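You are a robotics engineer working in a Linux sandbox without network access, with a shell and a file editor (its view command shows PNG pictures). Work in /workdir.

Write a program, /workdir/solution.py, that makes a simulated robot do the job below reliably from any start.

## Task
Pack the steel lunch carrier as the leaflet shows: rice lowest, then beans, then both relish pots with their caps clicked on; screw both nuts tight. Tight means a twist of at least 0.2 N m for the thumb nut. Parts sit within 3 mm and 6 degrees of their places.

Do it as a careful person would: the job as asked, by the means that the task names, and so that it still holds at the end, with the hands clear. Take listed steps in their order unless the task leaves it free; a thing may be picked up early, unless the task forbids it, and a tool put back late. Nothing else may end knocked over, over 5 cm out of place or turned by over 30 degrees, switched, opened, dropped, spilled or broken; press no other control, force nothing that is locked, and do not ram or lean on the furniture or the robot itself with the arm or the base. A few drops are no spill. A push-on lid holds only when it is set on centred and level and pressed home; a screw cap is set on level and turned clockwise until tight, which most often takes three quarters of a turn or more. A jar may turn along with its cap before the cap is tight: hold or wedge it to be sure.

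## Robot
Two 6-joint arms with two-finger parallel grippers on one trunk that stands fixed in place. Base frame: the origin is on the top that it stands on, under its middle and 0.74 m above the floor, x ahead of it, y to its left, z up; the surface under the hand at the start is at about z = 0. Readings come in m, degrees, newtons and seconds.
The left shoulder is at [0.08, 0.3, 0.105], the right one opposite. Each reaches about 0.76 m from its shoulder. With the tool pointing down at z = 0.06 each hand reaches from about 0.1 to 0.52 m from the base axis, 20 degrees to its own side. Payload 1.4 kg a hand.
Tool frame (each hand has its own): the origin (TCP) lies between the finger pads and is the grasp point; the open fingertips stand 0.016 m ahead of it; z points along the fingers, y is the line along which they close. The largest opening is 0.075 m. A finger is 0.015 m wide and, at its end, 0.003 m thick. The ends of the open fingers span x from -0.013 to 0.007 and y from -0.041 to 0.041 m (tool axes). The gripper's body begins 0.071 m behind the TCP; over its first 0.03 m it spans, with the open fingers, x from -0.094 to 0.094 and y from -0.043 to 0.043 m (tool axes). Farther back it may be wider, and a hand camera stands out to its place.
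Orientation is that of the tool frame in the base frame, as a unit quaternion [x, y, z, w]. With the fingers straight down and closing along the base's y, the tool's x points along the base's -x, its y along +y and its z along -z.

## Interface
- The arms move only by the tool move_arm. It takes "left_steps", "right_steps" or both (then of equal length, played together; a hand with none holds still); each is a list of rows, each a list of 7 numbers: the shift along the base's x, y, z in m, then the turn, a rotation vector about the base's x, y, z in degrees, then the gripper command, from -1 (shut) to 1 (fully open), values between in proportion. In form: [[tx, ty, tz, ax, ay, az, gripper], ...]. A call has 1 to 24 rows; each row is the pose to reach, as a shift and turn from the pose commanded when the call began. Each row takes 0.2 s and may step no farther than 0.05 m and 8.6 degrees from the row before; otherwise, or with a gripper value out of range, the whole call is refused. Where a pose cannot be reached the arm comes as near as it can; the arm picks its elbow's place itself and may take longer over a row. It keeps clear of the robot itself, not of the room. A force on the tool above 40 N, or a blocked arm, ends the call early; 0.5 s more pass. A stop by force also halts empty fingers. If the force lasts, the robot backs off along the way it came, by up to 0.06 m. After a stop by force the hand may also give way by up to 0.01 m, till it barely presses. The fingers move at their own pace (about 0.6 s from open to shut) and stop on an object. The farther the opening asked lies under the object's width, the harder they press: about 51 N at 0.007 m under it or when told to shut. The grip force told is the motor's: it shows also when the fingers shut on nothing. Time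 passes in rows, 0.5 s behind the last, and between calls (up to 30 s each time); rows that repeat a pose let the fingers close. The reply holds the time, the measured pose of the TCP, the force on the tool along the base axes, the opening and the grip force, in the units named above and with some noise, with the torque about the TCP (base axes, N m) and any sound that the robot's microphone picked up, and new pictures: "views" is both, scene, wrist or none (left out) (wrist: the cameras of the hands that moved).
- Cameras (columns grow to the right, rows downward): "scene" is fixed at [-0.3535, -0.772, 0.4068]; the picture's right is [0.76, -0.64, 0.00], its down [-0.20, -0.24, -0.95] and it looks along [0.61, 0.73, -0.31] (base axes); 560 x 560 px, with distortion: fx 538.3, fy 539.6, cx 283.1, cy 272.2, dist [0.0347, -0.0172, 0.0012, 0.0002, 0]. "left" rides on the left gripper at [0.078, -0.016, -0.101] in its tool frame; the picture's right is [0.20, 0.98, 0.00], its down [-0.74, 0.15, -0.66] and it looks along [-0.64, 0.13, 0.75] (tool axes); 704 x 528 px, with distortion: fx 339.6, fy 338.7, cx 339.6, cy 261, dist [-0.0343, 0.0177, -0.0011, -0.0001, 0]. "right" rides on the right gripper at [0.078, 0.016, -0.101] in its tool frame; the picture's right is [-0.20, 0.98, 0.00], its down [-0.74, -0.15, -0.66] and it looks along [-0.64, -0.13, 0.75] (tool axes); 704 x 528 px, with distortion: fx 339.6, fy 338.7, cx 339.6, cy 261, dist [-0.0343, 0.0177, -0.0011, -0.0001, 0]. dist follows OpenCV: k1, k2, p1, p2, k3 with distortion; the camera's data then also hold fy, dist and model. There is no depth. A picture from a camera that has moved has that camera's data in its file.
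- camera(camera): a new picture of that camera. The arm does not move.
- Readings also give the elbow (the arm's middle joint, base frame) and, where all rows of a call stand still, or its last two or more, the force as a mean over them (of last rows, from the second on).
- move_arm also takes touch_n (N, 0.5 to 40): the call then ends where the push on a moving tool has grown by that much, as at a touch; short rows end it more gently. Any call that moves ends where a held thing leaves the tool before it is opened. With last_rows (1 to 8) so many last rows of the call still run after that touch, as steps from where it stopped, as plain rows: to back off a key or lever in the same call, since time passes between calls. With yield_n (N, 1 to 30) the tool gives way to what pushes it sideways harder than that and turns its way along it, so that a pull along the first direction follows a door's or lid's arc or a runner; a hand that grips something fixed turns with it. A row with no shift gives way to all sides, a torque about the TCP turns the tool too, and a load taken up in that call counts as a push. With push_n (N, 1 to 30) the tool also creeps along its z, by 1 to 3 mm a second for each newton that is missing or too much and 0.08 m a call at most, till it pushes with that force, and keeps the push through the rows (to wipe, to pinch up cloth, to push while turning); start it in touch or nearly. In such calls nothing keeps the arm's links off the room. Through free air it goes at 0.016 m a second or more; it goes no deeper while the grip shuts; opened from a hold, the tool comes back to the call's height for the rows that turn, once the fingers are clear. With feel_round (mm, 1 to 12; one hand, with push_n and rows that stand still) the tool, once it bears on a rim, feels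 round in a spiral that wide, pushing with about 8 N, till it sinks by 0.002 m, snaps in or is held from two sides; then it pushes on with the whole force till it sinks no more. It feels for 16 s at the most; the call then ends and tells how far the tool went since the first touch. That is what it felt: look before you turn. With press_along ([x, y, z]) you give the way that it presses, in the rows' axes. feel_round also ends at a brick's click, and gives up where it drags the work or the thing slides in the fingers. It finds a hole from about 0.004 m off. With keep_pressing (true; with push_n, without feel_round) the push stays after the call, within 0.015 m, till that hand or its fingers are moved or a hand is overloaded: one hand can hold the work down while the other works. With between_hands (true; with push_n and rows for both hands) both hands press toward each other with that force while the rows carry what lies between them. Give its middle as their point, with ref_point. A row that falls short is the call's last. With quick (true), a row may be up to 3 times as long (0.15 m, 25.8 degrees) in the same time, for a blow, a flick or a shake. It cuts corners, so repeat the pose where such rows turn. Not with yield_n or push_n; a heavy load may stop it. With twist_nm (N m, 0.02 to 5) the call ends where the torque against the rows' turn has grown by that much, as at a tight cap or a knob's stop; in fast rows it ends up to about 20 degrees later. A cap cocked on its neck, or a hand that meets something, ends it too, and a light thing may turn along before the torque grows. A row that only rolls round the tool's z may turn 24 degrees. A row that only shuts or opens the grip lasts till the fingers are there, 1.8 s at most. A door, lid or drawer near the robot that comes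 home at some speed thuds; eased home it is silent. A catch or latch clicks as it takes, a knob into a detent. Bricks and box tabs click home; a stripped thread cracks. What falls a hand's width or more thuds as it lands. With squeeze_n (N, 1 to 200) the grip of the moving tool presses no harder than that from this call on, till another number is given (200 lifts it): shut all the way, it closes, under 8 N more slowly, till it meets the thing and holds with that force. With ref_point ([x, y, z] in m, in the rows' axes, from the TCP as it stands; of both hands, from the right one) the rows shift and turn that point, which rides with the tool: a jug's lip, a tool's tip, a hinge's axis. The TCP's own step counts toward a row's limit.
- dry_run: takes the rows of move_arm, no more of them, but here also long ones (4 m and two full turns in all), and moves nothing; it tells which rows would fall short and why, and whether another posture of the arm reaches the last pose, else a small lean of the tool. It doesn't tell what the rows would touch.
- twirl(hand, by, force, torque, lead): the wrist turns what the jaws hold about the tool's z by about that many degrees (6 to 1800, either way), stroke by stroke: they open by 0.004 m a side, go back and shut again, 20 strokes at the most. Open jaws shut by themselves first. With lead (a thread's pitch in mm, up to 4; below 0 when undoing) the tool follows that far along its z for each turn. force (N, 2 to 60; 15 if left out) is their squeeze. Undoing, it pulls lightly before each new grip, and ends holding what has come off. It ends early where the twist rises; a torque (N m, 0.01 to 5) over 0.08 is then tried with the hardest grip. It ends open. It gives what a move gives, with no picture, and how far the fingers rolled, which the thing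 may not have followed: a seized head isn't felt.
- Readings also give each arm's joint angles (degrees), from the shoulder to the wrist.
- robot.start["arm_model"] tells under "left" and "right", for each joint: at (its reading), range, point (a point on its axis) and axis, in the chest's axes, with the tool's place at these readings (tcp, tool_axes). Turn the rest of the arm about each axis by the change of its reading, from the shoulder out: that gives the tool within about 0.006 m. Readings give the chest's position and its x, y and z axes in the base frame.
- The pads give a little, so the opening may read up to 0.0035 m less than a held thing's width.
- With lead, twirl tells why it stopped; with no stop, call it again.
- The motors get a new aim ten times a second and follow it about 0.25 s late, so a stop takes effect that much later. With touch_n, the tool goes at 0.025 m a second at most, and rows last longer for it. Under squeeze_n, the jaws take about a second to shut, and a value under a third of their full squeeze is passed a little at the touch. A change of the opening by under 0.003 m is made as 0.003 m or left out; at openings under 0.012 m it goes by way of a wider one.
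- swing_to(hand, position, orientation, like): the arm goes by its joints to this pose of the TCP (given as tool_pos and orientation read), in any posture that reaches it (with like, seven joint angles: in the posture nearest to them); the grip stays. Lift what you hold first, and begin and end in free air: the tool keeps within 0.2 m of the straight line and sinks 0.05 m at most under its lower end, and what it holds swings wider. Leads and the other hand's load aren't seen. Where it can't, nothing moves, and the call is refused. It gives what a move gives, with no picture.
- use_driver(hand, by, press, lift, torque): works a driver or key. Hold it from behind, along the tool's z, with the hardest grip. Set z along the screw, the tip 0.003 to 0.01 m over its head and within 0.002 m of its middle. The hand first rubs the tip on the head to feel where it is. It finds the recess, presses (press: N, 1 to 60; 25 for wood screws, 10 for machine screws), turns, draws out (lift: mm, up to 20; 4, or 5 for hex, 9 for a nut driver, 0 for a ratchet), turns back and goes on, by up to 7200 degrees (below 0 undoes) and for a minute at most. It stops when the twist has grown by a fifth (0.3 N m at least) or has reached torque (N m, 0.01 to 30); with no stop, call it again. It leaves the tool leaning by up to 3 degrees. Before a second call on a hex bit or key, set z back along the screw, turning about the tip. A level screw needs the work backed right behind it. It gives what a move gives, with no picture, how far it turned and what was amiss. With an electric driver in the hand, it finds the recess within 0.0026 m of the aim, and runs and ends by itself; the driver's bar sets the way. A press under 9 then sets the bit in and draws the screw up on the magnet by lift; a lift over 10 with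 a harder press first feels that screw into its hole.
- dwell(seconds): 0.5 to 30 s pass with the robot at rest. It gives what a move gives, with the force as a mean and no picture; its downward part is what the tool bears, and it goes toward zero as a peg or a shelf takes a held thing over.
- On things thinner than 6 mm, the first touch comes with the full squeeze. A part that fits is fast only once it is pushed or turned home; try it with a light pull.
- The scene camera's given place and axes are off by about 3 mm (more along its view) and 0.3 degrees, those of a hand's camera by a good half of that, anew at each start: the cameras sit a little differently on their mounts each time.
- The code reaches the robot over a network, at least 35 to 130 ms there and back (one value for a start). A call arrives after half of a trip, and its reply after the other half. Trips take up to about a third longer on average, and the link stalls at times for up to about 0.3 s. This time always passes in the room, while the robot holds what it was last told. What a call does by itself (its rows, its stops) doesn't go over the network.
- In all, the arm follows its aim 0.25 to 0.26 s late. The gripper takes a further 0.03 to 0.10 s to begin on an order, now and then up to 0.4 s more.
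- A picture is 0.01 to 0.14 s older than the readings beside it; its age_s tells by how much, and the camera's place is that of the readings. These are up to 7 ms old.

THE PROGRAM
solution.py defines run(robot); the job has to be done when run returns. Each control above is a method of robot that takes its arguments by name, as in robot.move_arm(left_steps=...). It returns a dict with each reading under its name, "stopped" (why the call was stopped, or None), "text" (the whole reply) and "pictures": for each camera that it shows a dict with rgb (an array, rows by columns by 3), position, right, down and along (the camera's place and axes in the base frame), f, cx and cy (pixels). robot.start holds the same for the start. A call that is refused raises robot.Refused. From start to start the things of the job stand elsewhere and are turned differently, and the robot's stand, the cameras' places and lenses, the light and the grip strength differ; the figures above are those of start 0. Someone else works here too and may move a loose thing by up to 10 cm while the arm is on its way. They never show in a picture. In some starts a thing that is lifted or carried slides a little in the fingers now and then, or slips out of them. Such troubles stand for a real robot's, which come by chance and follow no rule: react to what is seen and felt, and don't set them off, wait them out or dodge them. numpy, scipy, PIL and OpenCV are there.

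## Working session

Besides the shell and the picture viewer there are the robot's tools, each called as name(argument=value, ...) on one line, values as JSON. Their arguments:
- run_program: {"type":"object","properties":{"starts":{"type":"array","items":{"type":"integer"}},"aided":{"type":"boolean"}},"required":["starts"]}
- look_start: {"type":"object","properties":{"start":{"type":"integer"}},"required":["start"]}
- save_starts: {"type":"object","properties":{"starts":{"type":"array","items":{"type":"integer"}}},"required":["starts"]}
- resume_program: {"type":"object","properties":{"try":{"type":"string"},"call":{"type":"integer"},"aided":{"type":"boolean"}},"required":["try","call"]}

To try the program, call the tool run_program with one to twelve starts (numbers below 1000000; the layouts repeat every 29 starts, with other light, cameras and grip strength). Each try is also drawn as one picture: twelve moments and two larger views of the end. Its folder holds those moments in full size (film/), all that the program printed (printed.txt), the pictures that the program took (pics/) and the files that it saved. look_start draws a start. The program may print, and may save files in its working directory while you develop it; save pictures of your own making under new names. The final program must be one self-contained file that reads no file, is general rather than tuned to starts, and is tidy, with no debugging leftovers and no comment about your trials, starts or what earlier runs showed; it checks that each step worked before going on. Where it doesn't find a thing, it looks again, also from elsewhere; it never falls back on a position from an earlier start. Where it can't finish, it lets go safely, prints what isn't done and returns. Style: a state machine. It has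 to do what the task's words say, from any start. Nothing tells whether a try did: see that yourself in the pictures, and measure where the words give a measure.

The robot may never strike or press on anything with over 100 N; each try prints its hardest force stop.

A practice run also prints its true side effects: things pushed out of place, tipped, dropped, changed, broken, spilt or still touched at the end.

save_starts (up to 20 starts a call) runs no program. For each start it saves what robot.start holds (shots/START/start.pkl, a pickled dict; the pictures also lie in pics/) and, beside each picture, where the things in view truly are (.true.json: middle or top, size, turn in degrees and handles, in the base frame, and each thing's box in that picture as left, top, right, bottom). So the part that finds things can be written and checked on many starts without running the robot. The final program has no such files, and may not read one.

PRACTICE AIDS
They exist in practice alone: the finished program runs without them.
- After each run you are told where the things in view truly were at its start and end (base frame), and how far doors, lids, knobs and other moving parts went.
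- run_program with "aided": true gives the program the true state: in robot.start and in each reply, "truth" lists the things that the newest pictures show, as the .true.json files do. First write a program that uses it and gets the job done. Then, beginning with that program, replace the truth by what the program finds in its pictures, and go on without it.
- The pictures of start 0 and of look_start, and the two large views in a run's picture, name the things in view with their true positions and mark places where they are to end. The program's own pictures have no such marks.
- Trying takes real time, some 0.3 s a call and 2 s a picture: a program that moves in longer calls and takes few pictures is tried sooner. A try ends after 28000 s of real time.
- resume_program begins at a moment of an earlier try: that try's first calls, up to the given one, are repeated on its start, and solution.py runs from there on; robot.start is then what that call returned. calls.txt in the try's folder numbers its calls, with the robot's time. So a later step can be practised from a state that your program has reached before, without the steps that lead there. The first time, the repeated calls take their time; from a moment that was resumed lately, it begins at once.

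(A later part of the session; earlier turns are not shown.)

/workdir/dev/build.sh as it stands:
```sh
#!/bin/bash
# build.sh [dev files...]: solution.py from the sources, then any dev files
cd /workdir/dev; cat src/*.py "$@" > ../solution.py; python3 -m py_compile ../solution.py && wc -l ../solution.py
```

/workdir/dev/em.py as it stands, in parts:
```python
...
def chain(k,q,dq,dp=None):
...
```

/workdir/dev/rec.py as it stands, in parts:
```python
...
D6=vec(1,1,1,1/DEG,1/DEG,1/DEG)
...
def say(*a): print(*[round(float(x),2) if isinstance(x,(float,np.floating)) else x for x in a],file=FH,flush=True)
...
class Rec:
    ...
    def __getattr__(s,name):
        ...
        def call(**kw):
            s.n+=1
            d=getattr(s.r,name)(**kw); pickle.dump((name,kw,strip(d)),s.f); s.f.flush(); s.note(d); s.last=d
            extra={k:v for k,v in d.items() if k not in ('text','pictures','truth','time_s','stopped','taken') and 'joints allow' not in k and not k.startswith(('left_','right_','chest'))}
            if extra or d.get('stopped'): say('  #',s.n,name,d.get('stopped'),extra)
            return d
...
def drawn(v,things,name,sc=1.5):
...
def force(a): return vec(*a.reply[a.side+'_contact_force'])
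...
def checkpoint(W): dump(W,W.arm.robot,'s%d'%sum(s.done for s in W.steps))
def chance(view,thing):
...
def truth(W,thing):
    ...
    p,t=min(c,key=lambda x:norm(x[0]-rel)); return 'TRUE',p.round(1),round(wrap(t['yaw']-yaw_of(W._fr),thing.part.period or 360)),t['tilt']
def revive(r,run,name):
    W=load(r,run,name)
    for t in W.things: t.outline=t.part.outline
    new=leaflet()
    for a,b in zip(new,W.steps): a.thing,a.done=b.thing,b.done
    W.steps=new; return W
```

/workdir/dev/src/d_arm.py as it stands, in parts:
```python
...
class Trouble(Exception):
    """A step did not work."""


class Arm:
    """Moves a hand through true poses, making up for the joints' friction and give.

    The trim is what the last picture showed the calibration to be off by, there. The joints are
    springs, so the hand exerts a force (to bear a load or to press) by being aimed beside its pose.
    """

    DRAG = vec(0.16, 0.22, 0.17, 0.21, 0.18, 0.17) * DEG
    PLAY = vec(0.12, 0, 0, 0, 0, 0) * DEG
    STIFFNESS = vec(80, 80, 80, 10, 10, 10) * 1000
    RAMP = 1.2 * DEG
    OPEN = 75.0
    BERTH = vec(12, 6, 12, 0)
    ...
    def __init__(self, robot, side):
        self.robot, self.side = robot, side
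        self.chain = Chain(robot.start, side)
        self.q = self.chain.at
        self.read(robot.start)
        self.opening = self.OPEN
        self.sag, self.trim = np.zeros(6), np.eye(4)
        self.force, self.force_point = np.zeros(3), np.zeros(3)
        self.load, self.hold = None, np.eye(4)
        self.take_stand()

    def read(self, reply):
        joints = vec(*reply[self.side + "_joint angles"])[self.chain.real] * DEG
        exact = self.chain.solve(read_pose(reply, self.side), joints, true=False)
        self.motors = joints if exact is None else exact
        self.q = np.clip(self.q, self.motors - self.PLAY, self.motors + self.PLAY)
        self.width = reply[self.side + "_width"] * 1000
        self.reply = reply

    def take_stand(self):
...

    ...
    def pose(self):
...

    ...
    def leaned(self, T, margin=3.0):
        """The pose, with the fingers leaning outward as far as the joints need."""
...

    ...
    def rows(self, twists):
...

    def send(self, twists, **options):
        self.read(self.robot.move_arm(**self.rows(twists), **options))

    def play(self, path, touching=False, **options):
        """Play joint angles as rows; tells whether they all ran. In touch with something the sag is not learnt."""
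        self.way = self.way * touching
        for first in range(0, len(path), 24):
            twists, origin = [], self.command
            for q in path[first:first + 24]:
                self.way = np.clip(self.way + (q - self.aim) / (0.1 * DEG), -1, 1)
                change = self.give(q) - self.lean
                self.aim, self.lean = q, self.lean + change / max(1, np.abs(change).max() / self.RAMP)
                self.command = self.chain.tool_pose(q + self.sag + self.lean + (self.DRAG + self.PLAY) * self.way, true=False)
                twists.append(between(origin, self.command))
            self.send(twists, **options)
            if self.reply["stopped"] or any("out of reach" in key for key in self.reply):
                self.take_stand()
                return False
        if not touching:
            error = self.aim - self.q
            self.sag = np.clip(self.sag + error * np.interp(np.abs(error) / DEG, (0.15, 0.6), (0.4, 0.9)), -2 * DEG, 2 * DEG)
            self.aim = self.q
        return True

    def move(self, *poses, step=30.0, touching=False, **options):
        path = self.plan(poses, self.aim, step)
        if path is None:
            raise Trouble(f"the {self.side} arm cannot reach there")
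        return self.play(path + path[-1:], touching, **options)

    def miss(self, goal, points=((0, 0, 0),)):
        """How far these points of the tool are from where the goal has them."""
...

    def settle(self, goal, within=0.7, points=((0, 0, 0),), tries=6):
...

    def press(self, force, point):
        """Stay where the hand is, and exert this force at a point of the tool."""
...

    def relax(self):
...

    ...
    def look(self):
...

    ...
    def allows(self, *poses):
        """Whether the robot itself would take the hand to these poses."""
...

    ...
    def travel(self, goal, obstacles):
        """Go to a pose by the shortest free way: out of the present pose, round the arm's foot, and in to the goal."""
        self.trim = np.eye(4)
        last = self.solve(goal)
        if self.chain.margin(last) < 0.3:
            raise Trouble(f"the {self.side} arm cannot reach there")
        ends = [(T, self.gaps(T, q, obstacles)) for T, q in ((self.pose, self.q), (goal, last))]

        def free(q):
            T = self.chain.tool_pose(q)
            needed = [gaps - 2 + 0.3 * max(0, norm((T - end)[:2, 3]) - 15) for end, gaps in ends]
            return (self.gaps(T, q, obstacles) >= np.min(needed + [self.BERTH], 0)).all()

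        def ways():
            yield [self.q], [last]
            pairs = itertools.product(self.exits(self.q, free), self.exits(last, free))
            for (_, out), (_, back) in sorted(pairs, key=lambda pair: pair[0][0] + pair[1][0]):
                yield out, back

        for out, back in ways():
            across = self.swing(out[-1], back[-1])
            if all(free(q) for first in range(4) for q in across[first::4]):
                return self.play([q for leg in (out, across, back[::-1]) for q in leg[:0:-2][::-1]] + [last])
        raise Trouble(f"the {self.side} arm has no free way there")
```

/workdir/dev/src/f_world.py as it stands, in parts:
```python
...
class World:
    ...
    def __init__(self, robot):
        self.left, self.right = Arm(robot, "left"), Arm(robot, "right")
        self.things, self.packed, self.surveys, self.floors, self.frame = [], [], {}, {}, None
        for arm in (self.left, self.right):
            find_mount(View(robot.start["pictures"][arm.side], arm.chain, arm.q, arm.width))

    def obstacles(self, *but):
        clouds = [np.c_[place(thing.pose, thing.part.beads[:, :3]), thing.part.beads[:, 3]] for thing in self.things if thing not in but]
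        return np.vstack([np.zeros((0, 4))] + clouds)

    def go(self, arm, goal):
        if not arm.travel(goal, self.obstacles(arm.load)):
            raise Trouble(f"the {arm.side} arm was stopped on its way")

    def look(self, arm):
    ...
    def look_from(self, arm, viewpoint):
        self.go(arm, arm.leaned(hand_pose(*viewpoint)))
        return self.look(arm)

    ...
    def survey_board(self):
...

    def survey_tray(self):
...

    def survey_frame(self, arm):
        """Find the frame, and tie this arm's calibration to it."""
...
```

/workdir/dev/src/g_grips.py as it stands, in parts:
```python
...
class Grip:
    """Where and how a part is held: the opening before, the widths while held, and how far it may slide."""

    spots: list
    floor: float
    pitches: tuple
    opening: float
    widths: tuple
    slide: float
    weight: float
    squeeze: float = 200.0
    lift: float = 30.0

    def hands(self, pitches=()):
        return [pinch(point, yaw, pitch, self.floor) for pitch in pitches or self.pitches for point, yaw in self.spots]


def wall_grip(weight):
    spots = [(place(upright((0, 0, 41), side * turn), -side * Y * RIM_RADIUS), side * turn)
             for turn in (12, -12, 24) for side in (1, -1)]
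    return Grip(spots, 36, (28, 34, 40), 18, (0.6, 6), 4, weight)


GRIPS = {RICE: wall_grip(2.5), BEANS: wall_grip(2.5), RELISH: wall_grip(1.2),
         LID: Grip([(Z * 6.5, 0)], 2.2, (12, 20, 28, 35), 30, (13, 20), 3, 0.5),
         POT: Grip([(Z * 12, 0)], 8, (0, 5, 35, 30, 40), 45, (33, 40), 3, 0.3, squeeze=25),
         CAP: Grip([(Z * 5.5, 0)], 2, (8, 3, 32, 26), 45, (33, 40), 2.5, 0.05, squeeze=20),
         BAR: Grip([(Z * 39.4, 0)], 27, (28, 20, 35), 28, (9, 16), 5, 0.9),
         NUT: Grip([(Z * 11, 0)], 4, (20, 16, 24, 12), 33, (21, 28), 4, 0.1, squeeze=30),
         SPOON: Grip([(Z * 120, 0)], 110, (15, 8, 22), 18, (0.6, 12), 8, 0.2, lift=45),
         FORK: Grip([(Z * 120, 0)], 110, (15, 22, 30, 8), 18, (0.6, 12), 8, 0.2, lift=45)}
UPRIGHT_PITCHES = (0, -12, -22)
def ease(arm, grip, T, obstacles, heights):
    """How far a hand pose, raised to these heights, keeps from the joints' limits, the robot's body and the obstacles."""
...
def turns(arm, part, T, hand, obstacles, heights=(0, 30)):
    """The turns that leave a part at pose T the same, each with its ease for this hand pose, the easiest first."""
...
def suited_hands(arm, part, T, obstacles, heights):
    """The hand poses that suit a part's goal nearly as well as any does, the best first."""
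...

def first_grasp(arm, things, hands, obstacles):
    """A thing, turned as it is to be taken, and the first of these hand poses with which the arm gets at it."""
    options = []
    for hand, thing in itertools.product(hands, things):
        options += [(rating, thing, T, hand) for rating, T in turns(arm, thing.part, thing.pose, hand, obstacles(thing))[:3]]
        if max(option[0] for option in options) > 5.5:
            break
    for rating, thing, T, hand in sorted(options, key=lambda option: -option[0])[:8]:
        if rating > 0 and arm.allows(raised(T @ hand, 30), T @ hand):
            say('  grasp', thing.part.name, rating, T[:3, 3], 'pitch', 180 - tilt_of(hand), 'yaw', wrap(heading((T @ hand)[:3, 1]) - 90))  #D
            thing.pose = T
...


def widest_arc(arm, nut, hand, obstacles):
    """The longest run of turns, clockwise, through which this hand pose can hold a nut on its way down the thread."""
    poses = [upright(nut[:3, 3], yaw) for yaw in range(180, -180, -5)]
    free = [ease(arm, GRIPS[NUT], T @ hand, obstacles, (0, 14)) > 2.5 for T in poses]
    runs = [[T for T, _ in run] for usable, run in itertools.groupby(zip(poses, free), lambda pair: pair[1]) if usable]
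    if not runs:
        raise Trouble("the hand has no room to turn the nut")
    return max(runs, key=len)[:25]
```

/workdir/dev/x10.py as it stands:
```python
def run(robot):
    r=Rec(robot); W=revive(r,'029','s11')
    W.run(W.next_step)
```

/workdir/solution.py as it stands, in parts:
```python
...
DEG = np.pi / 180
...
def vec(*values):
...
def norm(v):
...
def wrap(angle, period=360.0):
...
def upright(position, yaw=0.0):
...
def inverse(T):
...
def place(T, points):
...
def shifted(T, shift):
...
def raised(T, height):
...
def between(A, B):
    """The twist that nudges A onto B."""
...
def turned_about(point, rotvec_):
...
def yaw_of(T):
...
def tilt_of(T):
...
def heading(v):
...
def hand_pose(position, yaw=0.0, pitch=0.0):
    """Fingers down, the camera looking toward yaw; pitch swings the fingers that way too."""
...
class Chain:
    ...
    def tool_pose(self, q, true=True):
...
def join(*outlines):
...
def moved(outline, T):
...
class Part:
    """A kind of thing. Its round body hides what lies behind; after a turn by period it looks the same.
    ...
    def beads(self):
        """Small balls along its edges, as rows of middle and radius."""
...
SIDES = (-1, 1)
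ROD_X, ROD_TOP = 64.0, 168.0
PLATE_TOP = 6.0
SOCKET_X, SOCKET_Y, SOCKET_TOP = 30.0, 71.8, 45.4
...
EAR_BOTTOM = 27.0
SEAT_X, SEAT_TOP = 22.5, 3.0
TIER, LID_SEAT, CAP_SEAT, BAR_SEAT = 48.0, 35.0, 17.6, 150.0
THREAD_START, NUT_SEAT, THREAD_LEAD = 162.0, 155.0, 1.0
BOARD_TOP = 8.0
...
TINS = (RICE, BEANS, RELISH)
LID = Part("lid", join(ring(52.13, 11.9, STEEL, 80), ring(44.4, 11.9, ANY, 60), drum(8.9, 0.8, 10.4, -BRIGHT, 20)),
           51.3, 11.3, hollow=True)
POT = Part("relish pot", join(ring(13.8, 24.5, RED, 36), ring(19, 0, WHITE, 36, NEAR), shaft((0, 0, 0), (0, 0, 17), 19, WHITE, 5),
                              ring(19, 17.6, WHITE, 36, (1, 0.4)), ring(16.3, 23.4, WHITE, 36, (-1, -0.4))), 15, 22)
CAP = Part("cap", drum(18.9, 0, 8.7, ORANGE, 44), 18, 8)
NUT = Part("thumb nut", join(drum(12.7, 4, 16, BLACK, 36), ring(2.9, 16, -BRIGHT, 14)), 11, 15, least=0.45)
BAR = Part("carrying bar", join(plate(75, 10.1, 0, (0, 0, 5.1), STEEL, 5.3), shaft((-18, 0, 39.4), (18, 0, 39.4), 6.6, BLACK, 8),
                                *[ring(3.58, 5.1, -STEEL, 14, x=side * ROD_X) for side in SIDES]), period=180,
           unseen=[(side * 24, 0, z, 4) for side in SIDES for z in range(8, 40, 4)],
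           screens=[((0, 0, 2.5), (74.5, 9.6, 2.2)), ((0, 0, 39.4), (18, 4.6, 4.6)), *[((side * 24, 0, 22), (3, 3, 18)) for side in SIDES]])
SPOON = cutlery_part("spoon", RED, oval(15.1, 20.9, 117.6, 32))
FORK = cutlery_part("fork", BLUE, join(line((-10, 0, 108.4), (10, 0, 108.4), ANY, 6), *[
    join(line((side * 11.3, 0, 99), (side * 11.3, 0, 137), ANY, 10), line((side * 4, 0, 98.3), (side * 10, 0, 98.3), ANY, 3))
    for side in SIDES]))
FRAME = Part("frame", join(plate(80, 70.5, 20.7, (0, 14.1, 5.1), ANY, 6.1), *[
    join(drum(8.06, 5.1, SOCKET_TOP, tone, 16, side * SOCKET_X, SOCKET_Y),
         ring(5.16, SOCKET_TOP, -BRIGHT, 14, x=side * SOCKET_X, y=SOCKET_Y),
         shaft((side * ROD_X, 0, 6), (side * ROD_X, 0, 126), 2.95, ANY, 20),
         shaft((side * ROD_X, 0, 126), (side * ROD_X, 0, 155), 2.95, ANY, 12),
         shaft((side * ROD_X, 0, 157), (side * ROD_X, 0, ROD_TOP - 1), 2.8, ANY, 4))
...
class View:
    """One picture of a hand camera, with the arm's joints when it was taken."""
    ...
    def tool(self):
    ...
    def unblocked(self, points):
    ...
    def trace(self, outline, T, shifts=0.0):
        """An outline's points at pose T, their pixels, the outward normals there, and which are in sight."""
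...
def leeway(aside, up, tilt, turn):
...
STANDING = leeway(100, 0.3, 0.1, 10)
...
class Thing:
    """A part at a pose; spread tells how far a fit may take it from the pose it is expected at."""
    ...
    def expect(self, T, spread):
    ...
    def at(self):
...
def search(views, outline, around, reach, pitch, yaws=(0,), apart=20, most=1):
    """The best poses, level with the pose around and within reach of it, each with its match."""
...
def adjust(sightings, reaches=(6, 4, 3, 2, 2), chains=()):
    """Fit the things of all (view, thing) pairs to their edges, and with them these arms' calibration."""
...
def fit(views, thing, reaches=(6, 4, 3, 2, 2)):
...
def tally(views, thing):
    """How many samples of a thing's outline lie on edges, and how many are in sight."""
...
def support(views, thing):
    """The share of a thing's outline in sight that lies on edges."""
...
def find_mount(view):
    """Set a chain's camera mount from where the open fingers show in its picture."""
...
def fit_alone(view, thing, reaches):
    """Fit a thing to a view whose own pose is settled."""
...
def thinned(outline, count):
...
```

View /tmp/m.png

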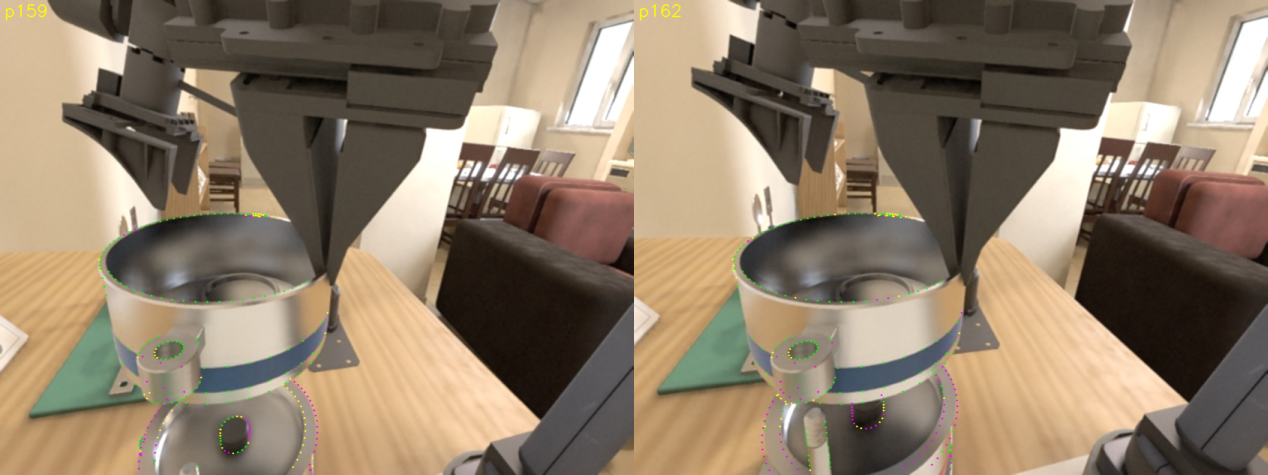

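```bash
cd /workdir/dev; cp -r src /tmp/src_old2; python3 - <<'E'
p='src/d_arm.py'; s=open(p).read()
s=s.replace('''    """A step did not work."""

''','''    """A step did not work."""


class Lost(Trouble):
    """The step's thing is not where it was thought to be."""


class CarrierLost(Trouble):
    """The carrier is not where it was thought to be."""


class Stuck(Trouble):
    """The load does not go into its place."""

''')
s=s.replace('''        self.q = self.chain.at
''','''        self.q, self.heard = self.chain.at, ""
''')
s=s.replace('''        self.load, self.hold = None, np.eye(4)
''','''        self.load, self.hold, self.widths = None, np.eye(4), (0, 0)
''')
s=s.replace('''        self.reply = reply
''','''        self.twist = reply[self.side + "_torque"][2]
        self.heard += reply.get("heard", "")
        self.reply = reply
''')
s=s.replace('''        self.read(self.robot.move_arm(**self.rows(twists), **options))
''','''        """Run rows; tells whether they all ran."""
        self.read(self.robot.move_arm(**self.rows(twists), **options))
        stopped = self.reply["stopped"] or next((key for key in self.reply if "out of reach" in key), "")
        if stopped:
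            self.take_stand()
        if self.load and not self.opening and ("left the tool" in stopped or not self.widths[0] <= self.width <= self.widths[1]):
            raise Lost(f"the {self.load.part.name} is not in the fingers")
        return not stopped
''')
s=s.replace('''            self.send(twists, **options)
            if self.reply["stopped"] or any("out of reach" in key for key in self.reply):
                self.take_stand()
                return False
''','''            if not self.send(twists, **options):
                return False
''')
s=s.replace('''    def move(self, *poses, step=30.0, touching=False, **options):
''','''    def move(self, *poses, step=30.0, touching=False, **options):
        """Go along straight lines; only a move in touch with something may be stopped, and tells whether it ran."""
''')
s=s.replace('''        return self.play(path + path[-1:], touching, **options)
''','''        return self.follow(path + path[-1:], touching, **options)

    def follow(self, path, touching=False, **options):
        ran = self.play(path, touching, **options)
        if not (ran or touching):
            raise Trouble(f"the {self.side} arm was stopped on its way")
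        return ran
''')
s=s.replace("return self.play([q for leg in","return self.follow([q for leg in")
open(p,'w').write(s)

p='src/f_world.py'; s=open(p).read()
s=s.replace('''        if not arm.travel(goal, self.obstacles(arm.load)):
            raise Trouble(f"the {arm.side} arm was stopped on its way")
''','''        arm.travel(goal, self.obstacles(arm.load))
''')
open(p,'w').write(s)

p='src/g_grips.py'; s=open(p).read()
s=s.replace('''def first_grasp(arm, things, hands, obstacles):
    """A thing, turned as it is to be taken, and the first of these hand poses with which the arm gets at it."""''','''def first_grasp(arm, things, hands, obstacles, failed):
    """A thing, turned as it is to be taken, and the first of these hand poses with which the arm gets at it."""
    def fresh(T):
        return all(norm(between(T, old) * vec(1, 1, 1, 60, 60, 60)) > 6 for old in failed)
''')
s=s.replace('''        options += [(rating, thing, T, hand) for rating, T in turns(arm, thing.part, thing.pose, hand, obstacles(thing))[:3]]
        if max(option[0] for option in options) > 5.5:''','''        rated = turns(arm, thing.part, thing.pose, hand, obstacles(thing))
        options += [(rating, thing, T, hand) for rating, T in rated if fresh(T @ hand)][:3]
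        if any(option[0] > 5.5 for option in options):''')
s=s.replace('''arm.allows(raised(T @ hand, 30), T @ hand)''','''arm.allows(T @ hand)''')
s=s.replace('''    """The longest run of turns, clockwise, through which this hand pose can hold a nut on its way down the thread."""
    poses = [upright(nut[:3, 3], yaw) for yaw in range(180, -180, -5)]
    free = [ease(arm, GRIPS[NUT], T @ hand, obstacles, (0, 14)) > 2.5 for T in poses]
    runs = [[T for T, _ in run] for usable, run in itertools.groupby(zip(poses, free), lambda pair: pair[1]) if usable]
    if not runs:
        raise Trouble("the hand has no room to turn the nut")
    return max(runs, key=len)[:25]''','''    """The first and last yaw of the longest clockwise stroke with this hand pose, for a nut that ends at this point."""
    def free(yaw):
        return ease(arm, GRIPS[NUT], upright(nut, yaw) @ hand, obstacles, (-1, 14)) > 2.5

    run = max([list(run) for usable, run in itertools.groupby(range(220, -140, -5), free) if usable], key=len, default=[])
    if len(run) < 8:
        raise Trouble("the hand has no room to turn the nut")
    spare = max(len(run) - 25, 0) // 2
    return run[spare], run[-1 - spare]''')
s=s.replace('''    """Where and how a part is held: the opening before, the widths while held, and how far it may slide."""''','''    """Where and how a part is held: the opening before, the widths while held, and its weight."""''')
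s=s.replace("    slide: float\n","")
s=s.replace("18, (0.6, 6), 4, weight)","18, (0.6, 6), weight)").replace("(13, 20), 3, 0.5","(13, 20), 0.5").replace("(33, 40), 3, 0.3","(33, 40), 0.3").replace("(33, 40), 2.5, 0.05","(33, 40), 0.05").replace("(9, 16), 5, 0.9","(9, 16), 0.9").replace("(21, 28), 4, 0.1","(21, 28), 0.1").replace("(0.6, 12), 8, 0.2","(0.3, 12), 0.2")
open(p,'w').write(s)
E
grep -n "def allows" -A9 src/d_arm.py
cat > src/h_hands.py <<'E'


# ---------------------------------------------------------------- handling things by sight

class Hands(World):
    """Takes, carries and sets things, each time after a close look that trims the arm."""

    CLOSE = leeway(1.5, 1.5, 0.5, 0.3)
    NEARING = (12, 9, 6, 4, 3, 2, 2)

    def close_look(self, arm):
        view = self.look(arm)
        view.spread = self.CLOSE
        if arm.load:
            self.see_load(arm, view)
        return view

    @staticmethod
    def trim(arm, view):
        arm.trim = view.tool @ inverse(arm.chain.tool_pose(view.q))
        if arm.load:
            arm.load.pose = view.tool @ arm.hold

    def see_load(self, arm, view):
        """Fit how the load sits in the fingers; that it has slid is believed only where it fits clearly better so."""
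        load, held, fits = arm.load, view.tool @ arm.hold, []
        load.outline = join(load.part.outline, *load.part.foot)
        for spread, bonus in ((leeway(0.7, 0.7, 0.7, 1.5), 0.06), (leeway(5, 5, 6, 4), 0)):
            load.expect(held, spread)
            fits.append((fit_alone(view, load, self.NEARING) + bonus, load.pose))
        if max(quality for quality, _ in fits) < load.part.least:
            for drop, tip in itertools.product((0, 5, 10), (-8, 0, 8)):
                load.expect(turned_about(view.tool[:3, 3], view.tool[:3, 1] * tip * DEG) @ raised(held, -drop), leeway(4, 4, 5, 4))
                fits.append((fit_alone(view, load, self.NEARING[1:]) - 0.05, load.pose))
        _, load.pose = max(fits[:1] + [option for option in fits if option[0] > load.part.least], key=lambda option: option[0])
        arm.hold = inverse(view.tool) @ load.pose
        say('   load', [round(float(q), 2) for q, _ in fits[:2]], len(fits), between(held, load.pose) * D6, arm.width)  #D

    def see_loose(self, arm, thing):
        """Look at a standing thing from close by."""
        view = self.close_look(arm)
        thing.outline = thing.part.outline
        thing.expect(thing.pose, leeway(3, 0.1, 0.05, 2) if tilt_of(thing.pose) < 0.5 else leeway(3, 2, 2, 2))
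        quality = fit([view], thing, self.NEARING)
        say('   loose', quality, between(thing.expected, thing.pose) * D6, view.slack * D6); drawn(view, [thing], f'p{arm.robot.n}')  #D
        if quality < 0.85 * thing.part.least or norm(view.slack[:3]) > 6:
            thing.pose = thing.expected
            raise Lost(f"the {thing.part.name} is not where it was")
        self.trim(arm, view)

    def carrier(self, spread):
        """The frame with all that is packed in it, as one thing."""
        top = max(thing.at[2] for thing in self.packed if thing.part in (FRAME, *TINS))
        shown = [thing for thing in self.packed if thing.part is not LID or thing.at[2] > top]
        outline = join(*[moved(thing.outline, inverse(self.frame.pose) @ thing.pose) for thing in shown])
        return Thing(Part("carrier", outline), self.frame.pose, spread)

    def move_carrier(self, T):
        shift = T @ inverse(self.frame.pose)
        for thing in self.packed:
            thing.pose = shift @ thing.pose

    def see_carrier(self, arm, base):
        """Look at the carrier, then at the one thing in it that is to bear the load."""
        first, fits = self.close_look(arm), []
        for spread, needed in ((leeway(0.7, 0.05, 0.03, 0.2), 0), (leeway(4, 0.05, 0.03, 4), 0.12)):
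            view, carrier = copy.copy(first), self.carrier(spread)
            adjust([(view, carrier)], self.NEARING)
            hits, count = tally([view], carrier)
            fits.append(((hits + 5) / (count + 20) - needed, view, carrier))
            say('   carrier', fits[-1][0], count, between(self.frame.pose, carrier.pose)[[0, 1, 5]] * D6[[0, 1, 5]], view.slack * D6, chance(view, carrier))  #D
        quality, view, carrier = max(fits, key=lambda option: option[0])
        drawn(view, [carrier] + [arm.load] * bool(arm.load), f'p{arm.robot.n}')  #D
        if quality < 0.25 or norm(view.slack[:3]) > 7:
            raise CarrierLost("the carrier is not where it was")
        self.move_carrier(carrier.pose)
        base.expect(base.pose, leeway(0.5, 0.1, 0.03, 0.3))
        fit_alone(view, base, (4, 3, 2, 2))
        say('   base', between(base.expected, base.pose) * D6)  #D
        self.trim(arm, view)
        return view

    def find_carrier(self, arm):
        """Look for the carrier from the arm's own side, keeping a load upright."""
        pitch = 180 - tilt_of(arm.hold) if arm.load else 25
        side = np.sign(arm.chain.foot[1])
        for x, y in ((240, 190), (300, 160), (200, 230)):
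            spot = vec(self.frame.at[0] * 0.3 + x * 0.7, self.frame.at[1] + side * y, 170)
            try:
                view = self.look_from(arm, (spot, heading(self.frame.at - spot), pitch))
            except Lost:
                raise
            except Trouble:
                continue
            carrier = self.carrier(STANDING)
            shown = carrier.outline[view.unblocked(view.trace(carrier.outline, carrier.pose)[0])]
            view.blockers = [arm.load] if arm.load else []
            found = [Thing(Part("carrier", shown), T) for T, _ in
                     search([view], thinned(shown, 120), carrier.pose, 111, 3, np.arange(-20, 21, 4), most=3)]
            quality, carrier = max([(fit_alone(view, seen, self.NEARING), seen) for seen in found], key=lambda option: option[0], default=(0, None))
            say('  find carrier', quality, carrier and between(self.frame.pose, carrier.pose) * D6); drawn(view, [carrier] * bool(carrier), f'p{arm.robot.n}')  #D
            if quality > 0.33:
                return self.move_carrier(carrier.pose)
        raise CarrierLost("the carrier was not found")

    def take(self, arm, thing, hand):
        """Look at a thing from just above, and shut the fingers on it."""
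        grip = GRIPS[thing.part]
        goal = thing.pose @ hand
        arm.move(raised(goal, 12), goal, step=12)
        arm.settle(goal, 0.9)
        if norm(arm.miss(goal)) > 3:
            raise Trouble(f"the fingers do not get round the {thing.part.name}")
        arm.load, arm.widths, arm.hold = thing, grip.widths, inverse(hand)
        arm.grip(0, squeeze_n=grip.squeeze)
        say('  shut', arm.width, arm.reply[arm.side + '_finger_force'], between(goal, arm.pose) * D6)  #D
        arm.hold = pose(place(inverse(arm.pose), goal[:3, 3]) * vec(1, 0, 1)) @ inverse(hand)

    def lift(self, arm, height):
        arm.force, arm.force_point = Z * GRIPS[arm.load.part].weight, place(arm.hold, Z * 15)
        arm.move(raised(arm.pose, height), step=10)
        self.close_look(arm)

    @staticmethod
    def let_go(arm):
        """Ease off, open, and rise clear of what was held."""
        thing = arm.load
        arm.relax()
        thing.pose, thing.outline = arm.pose @ arm.hold, thing.part.outline
        arm.grip(GRIPS[thing.part].opening)
        arm.load = None
        arm.move(arm.leaned(raised(arm.pose, 25), 1), step=10)

    def stand(self, arm, spot, hand):
        """Stand the load, taken with this hand pose, at a free spot; one that hangs lower or askew is let down less far."""
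        thing = arm.load
        goal = spot @ hand
        goal = raised(goal, spot[2, 3] + thing.part.beads[:, 2].min() - place(goal @ arm.hold, thing.part.beads[:, :3])[:, 2].min())
        self.go(arm, raised(goal, GRIPS[thing.part].lift))
        arm.move(raised(goal, 4), step=12)
        arm.move(raised(goal, -3), step=3, touching=True)
        self.let_go(arm)
        thing.pose = upright((*thing.at[:2], spot[2, 3]), yaw_of(thing.pose))

    def free_spot(self, arm, thing, hands):
        """A free spot among the surveyed things where the arm gets at a thing with all these hand poses, turned for the first."""
        area, hull, obstacles = self.AREAS[arm.side], self.floors[arm], self.obstacles(thing)
        spots = [shifted(area, (x, y, 0)) for x in range(-150, 151, 10) for y in range(-150, 151, 10)]
        spots = [T for T in spots if cv2.pointPolygonTest(hull, tuple(T[:2, 3]), False) > 0]
        planes = thing.part.planes[:-2]
        gaps = [(place(inverse(T), obstacles[:, :3]) @ planes[:, :3].T + planes[:, 3]).max(1).min() for T in spots]
        roomy = [T for T, gap in zip(spots, gaps) if gap > min(14, max(gaps) - 1) and gap > 5]
        options = []
        for T in sorted(roomy, key=lambda T: abs(norm(T[:3, 3] - arm.chain.foot) - 220))[:30]:
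            rated = [turns(arm, thing.part, T, hand, obstacles)[0] for hand in hands]
            options.append((min(rating for rating, _ in rated), rated[0][1]))
            if options[-1][0] > 7:
                break
        rating, spot = max(options, key=lambda option: option[0], default=(0, None))
        say('  spot', len(roomy), len(options), rating, spot is not None and spot[:3, 3])  #D
        if rating <= 0:
            raise Trouble(f"there is no free spot for the {thing.part.name}")
        return spot

    def find(self, arm, thing):
        """Look for a thing that was moved or dropped: from here, from above its last place, then from all round."""
        others = [other for other in self.things if other is not thing]
        above = [((*thing.at[:2] + shift, 170), heading(thing.at - arm.chain.foot), 0) for shift in (vec(20, 0), vec(0, 60), vec(0, -60))]
        for number, viewpoint in enumerate([None] + above + self.VIEWPOINTS[arm.side]):
            try:
                view = self.look_from(arm, viewpoint) if viewpoint else self.look(arm)
            except Trouble:
                continue
            view.blockers = others
            for level in (BOARD_TOP, 0)[:1 + bool(number)]:
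                around = upright((*thing.at[:2], level), yaw_of(thing.pose))
                for seen in spot([view], thing.part, around, 120 if number < 4 else 200, 4, 32 if number < 2 else 88):
                    if all(norm(seen.at - other.at) > 20 + 40 * (thing.part in TINS) for other in others):
                        say('  found', thing.part.name, number, level, seen.at, yaw_of(seen.pose), support([view], seen)); drawn(view, [seen], f'p{arm.robot.n}')  #D
                        thing.expect(upright(seen.at, yaw_of(seen.pose)), STANDING)
                        return
        raise Trouble(f"the {thing.part.name} was not found")
E
cat > src/i_packer.py <<'E'


# ---------------------------------------------------------------- the job

@dataclass(eq=False)
class Step:
    """One part to pack, at a spot on what an earlier step packed (or on the frame).

    It begins to fit in at the height entry above its spot, with the points given by tips,
    and is brought there at the height over. A step that tightens names the step that set its nut on.
    """

    name: str
    side: str
    part: Part
    spot: tuple
    entry: float = 0.0
    over: float = 0.0
    on: "Step" = None
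    tips: tuple = ((0, 0, 0),)
    tightens: "Step" = None
    thing: Thing = None
    done: bool = False


def leaflet():
    """The steps in the leaflet's order. One nut alone would lever the bar up, so both are run down before either is tightened."""
    def tin(part, level):
        z = PLATE_TOP + level * TIER
        return Step(part.name, "left", part, (0, 0, z), ROD_TOP - EAR_BOTTOM - z, ROD_TOP + 15 - z,
                    tips=[(side * ROD_X, 0, EAR_BOTTOM) for side in SIDES])

    def lid(step):
        return Step(f"lid of the {step.name}", "left", LID, (0, 0, LID_SEAT), 9, max(ROD_TOP + 15 - step.spot[2] - LID_SEAT, 30), step)

    rice, beans, relish = (tin(part, level) for level, part in enumerate(TINS))
    places = dict(zip(("left", "right"), SIDES))
    pots = [Step(f"{name} relish pot", "right", POT, (side * SEAT_X, 0, SEAT_TOP), 3, 55, relish) for name, side in places.items()]
    caps = [Step(f"cap of the {pot.name}", "right", CAP, (0, 0, CAP_SEAT), 7, 38, pot) for pot in pots]
    bar = Step(BAR.name, "right", BAR, (0, 0, BAR_SEAT), ROD_TOP - BAR_SEAT, 33, tips=[(side * ROD_X, 0, 0) for side in SIDES])
    nuts = [Step(f"{name} thumb nut", "right", NUT, (side * ROD_X, 0, THREAD_START), 7, 21) for name, side in places.items()]
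    twists = [Step(f"{word} of the {nut.name}", "right", NUT, (*nut.spot[:2], NUT_SEAT), tightens=nut)
              for word in ("tightening", "second tightening") for nut in nuts[::-1]]
    cutlery = [Step(part.name, "right", part, (side * SOCKET_X, SOCKET_Y, PLATE_TOP), SOCKET_TOP - PLATE_TOP, 55)
               for part, side in zip((SPOON, FORK), SIDES)]
    return [rice, lid(rice), beans, lid(beans), relish, *pots, *caps, lid(relish), bar, *nuts, *twists, *cutlery]


class Packer(Hands):
    """The state machine: each state does its part, checks it, and returns the next state."""

    RESTS = {"left": ((250, 290, 170), -10, 10), "right": ((240, -330, 195), -10, 15)}
    MOST_TROUBLES = 10
    SIDESTEPS = ((0, 0, 0), (0, 0, 0), (1.3, 0, 0), (-1.3, 0, 0), (0, 1.3, 0), (0, -1.3, 0))
    NUT_GAP, STIFF, TIGHT = 1.3, 0.18, 0.4

    def __init__(self, robot):
        super().__init__(robot)
        self.robot, self.steps, self.step, self.arm = robot, leaflet(), None, self.right
        self.hand = self.origin = self.aside = self.spot = self.arc = None
        self.troubles, self.jams, self.failed = 0, 0, []

    def run(self, state):
        while state:
            say('>', state.__name__, self.robot.n)  #D
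            try:
                state = state()
            except (Trouble, self.robot.Refused) as trouble:
                state = self.recover(trouble, state)

    def recover(self, trouble, state):
        """The state that mends a trouble."""
        print(f"{self.step.name if self.step else 'survey'}: {trouble}")
        say('TROUBLE', trouble, self.robot.n)  #D
        self.troubles += 1
        if state in (self.give_up, self.finish):
            return self.finish if state == self.give_up else self.report
        if self.troubles > self.MOST_TROUBLES or state == self.seek:
            return self.give_up
        if self.step is None:
            return self.survey_all
        if isinstance(trouble, Lost):
            return self.seek
        if isinstance(trouble, CarrierLost):
            return self.seek_carrier
        if isinstance(trouble, Stuck):
            return self.back_off
        if state in (self.pick, self.grasp_nut) and not self.arm.load:
            self.failed.append(self.step.thing.pose @ self.hand)
        return self.start_over

    # ---- helpers

    @property
    def base(self):
        return self.step.on.thing if self.step.on else self.frame

    @property
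    def seat(self):
        """The pose at which the step's thing is to end."""
        return self.base.pose @ self.spot

    def goal(self, height=0.0):
        """The hand's pose with the load this high above its seat; after a jam, a little to one side."""
        sidestep = self.SIDESTEPS[self.jams % len(self.SIDESTEPS)]
        return shifted(self.seat, Z * height + sidestep) @ inverse(self.arm.hold)

    def misses(self, height):
        return self.arm.miss(self.goal(height), place(self.arm.hold, self.step.tips))

    def near_seat(self, *but):
        """The obstacles round the step's seat."""
        return self.obstacles(*but, {CAP: self.base, NUT: self.frame}.get(self.step.part))

    def at_seat(self, thing):
        return norm((thing.at - self.seat[:3, 3])[:2]) < 12

    def rest(self, arm):
        self.go(arm, arm.leaned(hand_pose(*self.RESTS[arm.side])))

    def see_packed(self):
        """Whether the step's thing shows at or just above its seat."""
        thing, fits = self.step.thing, []
        last = thing.pose
        thing.pose, thing.outline = self.seat, thing.part.outline
        view = self.see_carrier(self.arm, self.base)
        for height, spread, bonus in ((0, leeway(1.5, 1, 1, 0.3), 0.08), (0, leeway(4, 4, 4, 4), 0), (6, leeway(4, 4, 4, 4), 0)):
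            thing.expect(raised(self.seat, height), spread)
            fits.append((fit_alone(view, thing, self.NEARING[1:]) + bonus, thing.pose))
        quality, thing.pose = max(fits, key=lambda option: option[0])
        say('  PLACED', self.step.name, [round(float(q), 2) for q, _ in fits], between(self.seat, thing.pose) * D6, truth(self, thing)); drawn(view, [thing], f'q{self.robot.n}')  #D
        if quality < 0.4:
            thing.pose = last
        return quality >= 0.4

    # ---- states: the survey and the choice of a step

    def survey_all(self):
        self.forget(self.troubles)
        self.survey_board()
        self.survey_frame(self.left)
        self.rest(self.left)
        self.go(self.right, self.right.leaned(hand_pose((380, -290, 190), 0, 15)))
        self.survey_tray()
        self.survey_frame(self.right)
        return self.next_step

    def next_step(self):
        checkpoint(self)  #D
        step = next((step for step in self.steps if not step.done), None)
        if step is None:
            return self.finish
        say('=====', step.name)  #D
        self.step, self.spot = step, pose(step.spot)
        self.troubles, self.jams, self.failed = 0, 0, []
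        if step.tightens:
            step.thing = step.tightens.thing
        return self.start_over

    def start_over(self):
        """Get the step's arm ready with an empty hand, and the other one out of its way."""
        arm = getattr(self, self.step.side)
        if arm is not self.arm:
            self.rest(self.arm)
        self.arm = arm
        if arm.load:
            return self.release if self.at_seat(arm.load) and self.misses(0)[:, 2].mean() < 4 else self.put_back
        return self.grasp_nut if self.step.part is NUT and self.step.thing in self.packed else self.choose

    # ---- states: taking a thing

    def choose(self):
        """Choose the thing and the grip; a thing that cannot be gripped well where it stands is moved first."""
        step, arm = self.step, self.arm
        things = [step.thing] if step.thing else [t for t in self.things if t.part is step.part and t not in self.packed]
        hands = suited_hands(arm, step.part, self.seat, self.near_seat(*things), (0, min(step.entry + 15, step.over)))
        grasp, self.aside = first_grasp(arm, things, hands, self.obstacles, self.failed), None
        if grasp is None and hands:
            grasp = first_grasp(arm, things, GRIPS[step.part].hands(UPRIGHT_PITCHES), self.obstacles, self.failed)
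            self.aside = grasp and self.free_spot(arm, grasp[0], (grasp[1], hands[0]))
        if grasp is None:
            self.failed.clear()
            raise Trouble(f"the {step.name} cannot be gripped")
        step.thing, self.hand = grasp
        return self.pick

    def pick(self):
        arm, thing, grip = self.arm, self.step.thing, GRIPS[self.step.part]
        arm.opening = grip.opening
        self.go(arm, raised(thing.pose @ self.hand, 30))
        self.see_loose(arm, thing)
        self.take(arm, thing, self.hand)
        if self.at_seat(thing):
            self.lift(arm, max(self.seat[2, 3] + self.step.entry + 12 - thing.at[2], 10))
            self.origin = None
        else:
            self.origin = thing.pose
            self.lift(arm, grip.lift)
        return self.carry if self.aside is None else self.put_aside

    def put_aside(self):
        self.stand(self.arm, self.aside, self.hand)
        return self.choose

    def put_back(self):
        """Stand the load where it was taken, to grip it anew."""
        arm = self.arm
        if self.at_seat(arm.load):
            self.rise()
        self.stand(arm, self.free_spot(arm, arm.load, [self.hand]) if self.origin is None else self.origin, self.hand)
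        return self.choose

    # ---- states: setting it in

    def carry(self):
        """Bring the load over its seat, turned the way that suits the arm best."""
        step, arm = self.step, self.arm
        seat, hand, obstacles = self.base.pose @ pose(step.spot), inverse(arm.hold), self.near_seat(step.thing)
        if step.part is NUT:
            self.arc = widest_arc(arm, seat[:3, 3] + Z * (NUT_SEAT - THREAD_START), hand, obstacles)
            rating, seat = 0, upright(seat[:3, 3], self.arc[0])
        else:
            rating, seat = turns(arm, step.part, seat, hand, obstacles, (0, min(step.entry + 15, step.over)))[0]
        say('  carry', rating)  #D
        if rating < -3:
            raise Trouble(f"the {step.name} has slid in the fingers")
        self.spot = inverse(self.base.pose) @ seat
        self.go(arm, arm.leaned(self.goal(step.over)))
        self.see_carrier(arm, self.base)
        return self.line_up

    def line_up(self):
        """Take a second look where that shows more, and settle just above where the load fits in."""
        step, arm = self.step, self.arm
        if step.part is BAR:
            above = self.goal(step.over)
            arm.move(above, arm.leaned(shifted(above, 22 * above[:3, 1] * -np.sign(arm.chain.mount[1, 3]) + 20 * np.cross(Z, above[:3, 1]))), step=15)
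            self.see_carrier(arm, self.base)
            arm.move(self.goal(step.over - 3), step=12)
        elif step.part in (*TINS, LID):
            arm.move(self.goal(step.entry + 12), step=15)
            self.see_carrier(arm, self.base)
        arm.move(self.goal(step.entry + 4), step=12)
        arm.settle(self.goal(step.entry + 4), 0.6, place(arm.hold, step.tips), 4)
        say('  set', self.misses(step.entry + 4).ravel())  #D
        if norm(self.misses(step.entry + 4)).max() > 3.5:
            raise Stuck(f"something is in the way of the {step.name}")
        return self.lower

    def lower(self):
        """Let the load down and press it lightly home; the arm's lag tells where it stands on something."""
        step, arm = self.step, self.arm
        arm.heard = ""
        stages = [(step.entry - 12, 3), (step.entry - 32, 6), (8, 12)]
        for height, pace in [stage for stage in stages if 4 < stage[0] <= step.entry - 12]:
            arm.move(self.goal(height), step=pace, touching=True)
            say('  down', height, self.misses(height).ravel(), force(arm))  #D
            if self.misses(height)[:, 2].mean() > 6:
                raise Stuck(f"the {step.name} does not go in")
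        arm.move(self.goal(-2), step=3, touching=True)
        for push in (4, 8):
            if self.misses(0)[:, 2].mean() > 2:
                say('  push', self.misses(0).ravel(), force(arm))  #D
                arm.press(-Z * push, place(arm.hold, Z * 8))
        say('  down 0', self.misses(0).ravel(), force(arm))  #D
        if self.misses(0)[:, 2].mean() > 3.5:
            raise Stuck(f"the {step.name} does not go home")
        return {CAP: self.press_cap, NUT: self.run_nut_down}.get(step.part, self.release)

    def rise(self):
        """Draw the load straight up out of its seat."""
        arm = self.arm
        arm.force = Z * GRIPS[self.step.part].weight
        arm.move(raised(arm.pose, max(self.step.entry + 10 - self.misses(0)[:, 2].mean(), 5)), step=8, touching=True)

    def back_off(self):
        self.rise()
        self.jams += 1
        return {2: self.seek_carrier, 6: self.put_back}.get(self.jams, self.carry)

    def press_cap(self):
        """Press the cap harder and harder until it snaps on."""
        arm = self.arm
        arm.grip(0, squeeze_n=45)
        for push in range(12, 40, 3):
            pressed = arm.press(-Z * push, place(arm.hold, Z * 8))
            say('  press', push, self.misses(0).ravel(), force(arm), arm.width)  #D
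            if "snap" in arm.heard or not pressed:
                break
        arm.relax()
        return self.release

    def release(self):
        self.let_go(self.arm)
        if self.step.part in (POT, CAP):
            self.arm.move(self.arm.leaned(raised(self.arm.pose, self.step.over - 20), 1), step=15)
        return self.inspect

    def inspect(self):
        """See that the thing sits in its seat; one that does not is taken up again."""
        step, arm, thing = self.step, self.arm, self.step.thing
        if not self.see_packed():
            self.go(arm, arm.leaned(turned_about(thing.at, Z * 25 * DEG * np.sign(arm.q[5] * arm.chain.axes[0, 2])) @ raised(arm.pose, 15)))
            if not self.see_packed():
                raise Lost(f"the {step.name} does not show in its place")
        error = between(self.seat, thing.pose)
        if step.part is NUT and thing not in self.packed:
            self.packed.append(thing)
        if norm(error[:2]) > 3 or error[2] > 2.8 or norm(error[3:]) > 5 * DEG:
            raise Trouble(f"the {step.name} does not sit in its place")
        if step.part is CAP and "snap" not in arm.heard:
            raise Trouble(f"the {step.name} has not clicked")
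        thing.pose = shifted(self.base.pose @ pose(self.spot[:3, 3]), error[:3] * vec(1, 1, 0) * (step.part in (LID, POT)))
        if thing not in self.packed:
            self.packed.append(thing)
        step.done = True
        return self.next_step

    # ---- states: the nuts

    def grasp_nut(self):
        """Grip a nut that is on its rod, at the beginning of a stroke."""
        arm, nut = self.arm, self.step.thing
        self.hand = GRIPS[NUT].hands()[len(self.failed) % len(GRIPS[NUT].pitches)]
        self.arc = widest_arc(arm, place(self.frame.pose, (*self.step.spot[:2], NUT_SEAT)), self.hand, self.near_seat(nut))
        arm.opening = GRIPS[NUT].opening
        self.go(arm, arm.leaned(raised(upright(nut.at, self.arc[0]) @ self.hand, 25)))
        view = self.see_carrier(arm, self.frame)
        nut.expect(upright(nut.at, self.arc[0]), leeway(1, 0.5, 0.05, 0.05))
        quality = fit_alone(view, nut, self.NEARING[2:])
        say('  nut', quality, between(nut.expected, nut.pose) * D6, self.arc)  #D
        if quality < 0.8 * NUT.least:
            raise CarrierLost("the nut does not show on its rod")
        self.take(arm, nut, self.hand)
        return self.tighten_nut if self.step.tightens else self.run_nut_down

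    def stroke(self, axis, first, last, pace, **options):
        """Swing the hand round a nut's axis, by pace degrees a row."""
        yaws = np.linspace(first, last, int(np.ceil(abs(last - first) / pace)) + 1)[1:]
        hands = [upright(axis, yaw) @ inverse(self.arm.hold) for yaw in (*yaws, last)]
        return self.arm.move(*hands, touching=not self.arm.opening, **options)

    def grip_anew(self, axis, yaw, squeeze):
        self.arm.grip(GRIPS[NUT].opening)
        self.stroke(axis, yaw, self.arc[0], 5.5)
        self.arm.grip(0, squeeze_n=squeeze)

    def run_nut_down(self):
        """Press the nut into its thread, and turn it down to just above the bar."""
        arm, (first, last) = self.arm, self.arc
        start = min(self.step.thing.at[2] - self.frame.at[2], THREAD_START)
        axis = np.r_[(arm.pose @ arm.hold)[:2, 3], self.frame.at[2] + start]
        degrees = max(start - NUT_SEAT - self.NUT_GAP, 0.1) / THREAD_LEAD * 360
        count = int(np.ceil(degrees / (first - last)))
        last = first - degrees / count
        say('  run down', self.arc, start, count)  #D
        self.spot = pose((*self.step.spot[:2], NUT_SEAT + self.NUT_GAP))
        for number in range(count):
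            if number:
                self.grip_anew(axis, last, GRIPS[NUT].squeeze)
            arm.force = -Z * 3 * (number < 2)
            ran = self.stroke(axis, first, last, 5.5, twist_nm=0.2)
            say('   stroke', number, between(upright(axis, last), arm.pose @ arm.hold) * D6, arm.twist, arm.width) if number % 5 == 0 or not ran else 0  #D
            if not ran:
                break
            if arm.force.any():
                arm.relax()
            axis[2] -= THREAD_LEAD * (first - last) / 360
        return self.release

    def tighten_nut(self):
        """Turn the nut slowly, and by small steps once it grows stiff, until it bears the twist."""
        arm, (first, last) = self.arm, self.arc
        axis = np.r_[(arm.pose @ arm.hold)[:2, 3], self.step.thing.at[2]]
        arm.grip(0, squeeze_n=200)
        yaw, stiff, turned = first, True, 0
        while turned < 4 * 360:
            if yaw - last < 10:
                self.grip_anew(axis, yaw, 200)
                yaw = first
            by = 2 if stiff else min(20, yaw - last)
            ran = self.stroke(axis, yaw, yaw - by, 2, twist_nm=self.TIGHT)
            say('   twist', turned, by, ran, between(upright(axis, yaw - by), arm.pose @ arm.hold) * D6, arm.twist, arm.width)  #D
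            if ran and arm.twist > self.TIGHT:
                return self.release
            stiff = not ran or arm.twist > self.STIFF
            yaw = yaw - by if ran else yaw + wrap(yaw_of(arm.pose @ arm.hold) - yaw)
            turned += by
            axis[2] = max(axis[2] - THREAD_LEAD * by / 360, self.seat[2, 3])
        raise Trouble("the nut does not get tight")

    # ---- states: mending and ending

    def seek(self):
        """Find the step's thing again after it was moved or has left the fingers."""
        arm, thing = self.arm, self.step.thing
        if arm.load:
            thing.pose, arm.load, arm.force = arm.pose @ arm.hold, None, np.zeros(3)
            arm.grip(GRIPS[thing.part].opening)
            arm.move(arm.leaned(raised(arm.pose, 25), 1), step=10)
        thing.outline = thing.part.outline
        if self.at_seat(thing) and self.see_packed():
            return self.inspect
        self.find(arm, thing)
        return self.start_over

    def seek_carrier(self):
        self.find_carrier(self.arm)
        if self.arm.load:
            return self.carry
        if self.step.thing and self.step.thing not in self.packed:
            self.step.thing.pose = self.seat
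        return self.start_over

    def give_up(self):
        """Set down what is in the hand."""
        if self.arm.load:
            if self.step.thing in self.packed or self.at_seat(self.arm.load) and self.misses(0)[:, 2].mean() < self.step.entry:
                self.let_go(self.arm)
            else:
                self.put_back()
        return self.finish

    def finish(self):
        self.rest(self.arm)
        return self.report

    def report(self):
        missing = [step.name for step in self.steps if not step.done]
        print("Not done: " + ", ".join(missing) if missing else "The lunch carrier is packed.")
        say('END', missing)  #D
E
python3 - <<'E'
p='/workdir/dev/src/f_world.py'; s=open(p).read()
s=s.replace('''        self.things, self.packed, self.surveys, self.floors, self.frame = [], [], {}, {}, None
        for arm in (self.left, self.right):
            find_mount(View(robot.start["pictures"][arm.side], arm.chain, arm.q, arm.width))
''','''        for arm in (self.left, self.right):
            find_mount(View(robot.start["pictures"][arm.side], arm.chain, arm.q, arm.width))
        self.forget(0)

    def forget(self, attempt):
        """Begin a survey afresh; each new attempt looks from somewhat other places."""
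        self.things, self.packed, self.surveys, self.floors, self.frame = [], [], {}, {}, None
        self.shift = place(upright((0, 0, 15), 130 * attempt), 25 * X) * bool(attempt)
''')
s=s.replace("self.go(arm, arm.leaned(hand_pose(*viewpoint)))","self.go(arm, arm.leaned(shifted(hand_pose(*viewpoint), self.shift)))")
open(p,'w').write(s)
p='/workdir/dev/rec.py'; s=open(p).read()
s=s[:s.index('def revive')]+'''def revive(r,run,name):
    W=load(r,run,name); W.robot=r; W.__dict__.setdefault('shift',np.zeros(3))
    for a in (W.left,W.right): a.__dict__.setdefault('heard',''); a.__dict__.setdefault('widths',(0,0))
    for t in W.things: t.outline=t.part.outline
    new=leaflet(); old={b.name:b for b in W.steps}
    for a in new:
        if a.name in old: a.thing,a.done=old[a.name].thing,old[a.name].done
    W.steps=new; return W
'''
s=s.replace("say('  #',s.n,name,d.get('stopped'),extra)","say('  #',s.n,name,d.get('stopped') or extra)")
open(p,'w').write(s)
E
./build.sh rec.py x10.py; python3 -m pyflakes ../solution.py 2>&1 | head
```

```text
188:    def allows(self, *poses):
189-        """Whether the robot itself would take the hand to these poses."""
190-        joints = [self.solve(T) for T in poses]
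191-        if min(map(self.room, joints)) > 12:
192-            return True
193-        rows = self.rows(between(self.command, self.chain.tool_pose(q, true=False)) for q in joints)
194-        return "fall short" not in self.robot.dry_run(**rows)["text"]
195-
196-    def clearance(self, T, opening, obstacles, hold=None):
197-        """The least gap between the obstacles and the hand at pose T, with its load if that is held at hold."""
1866 ../solution.py
python3.13: No module named pyflakes
```

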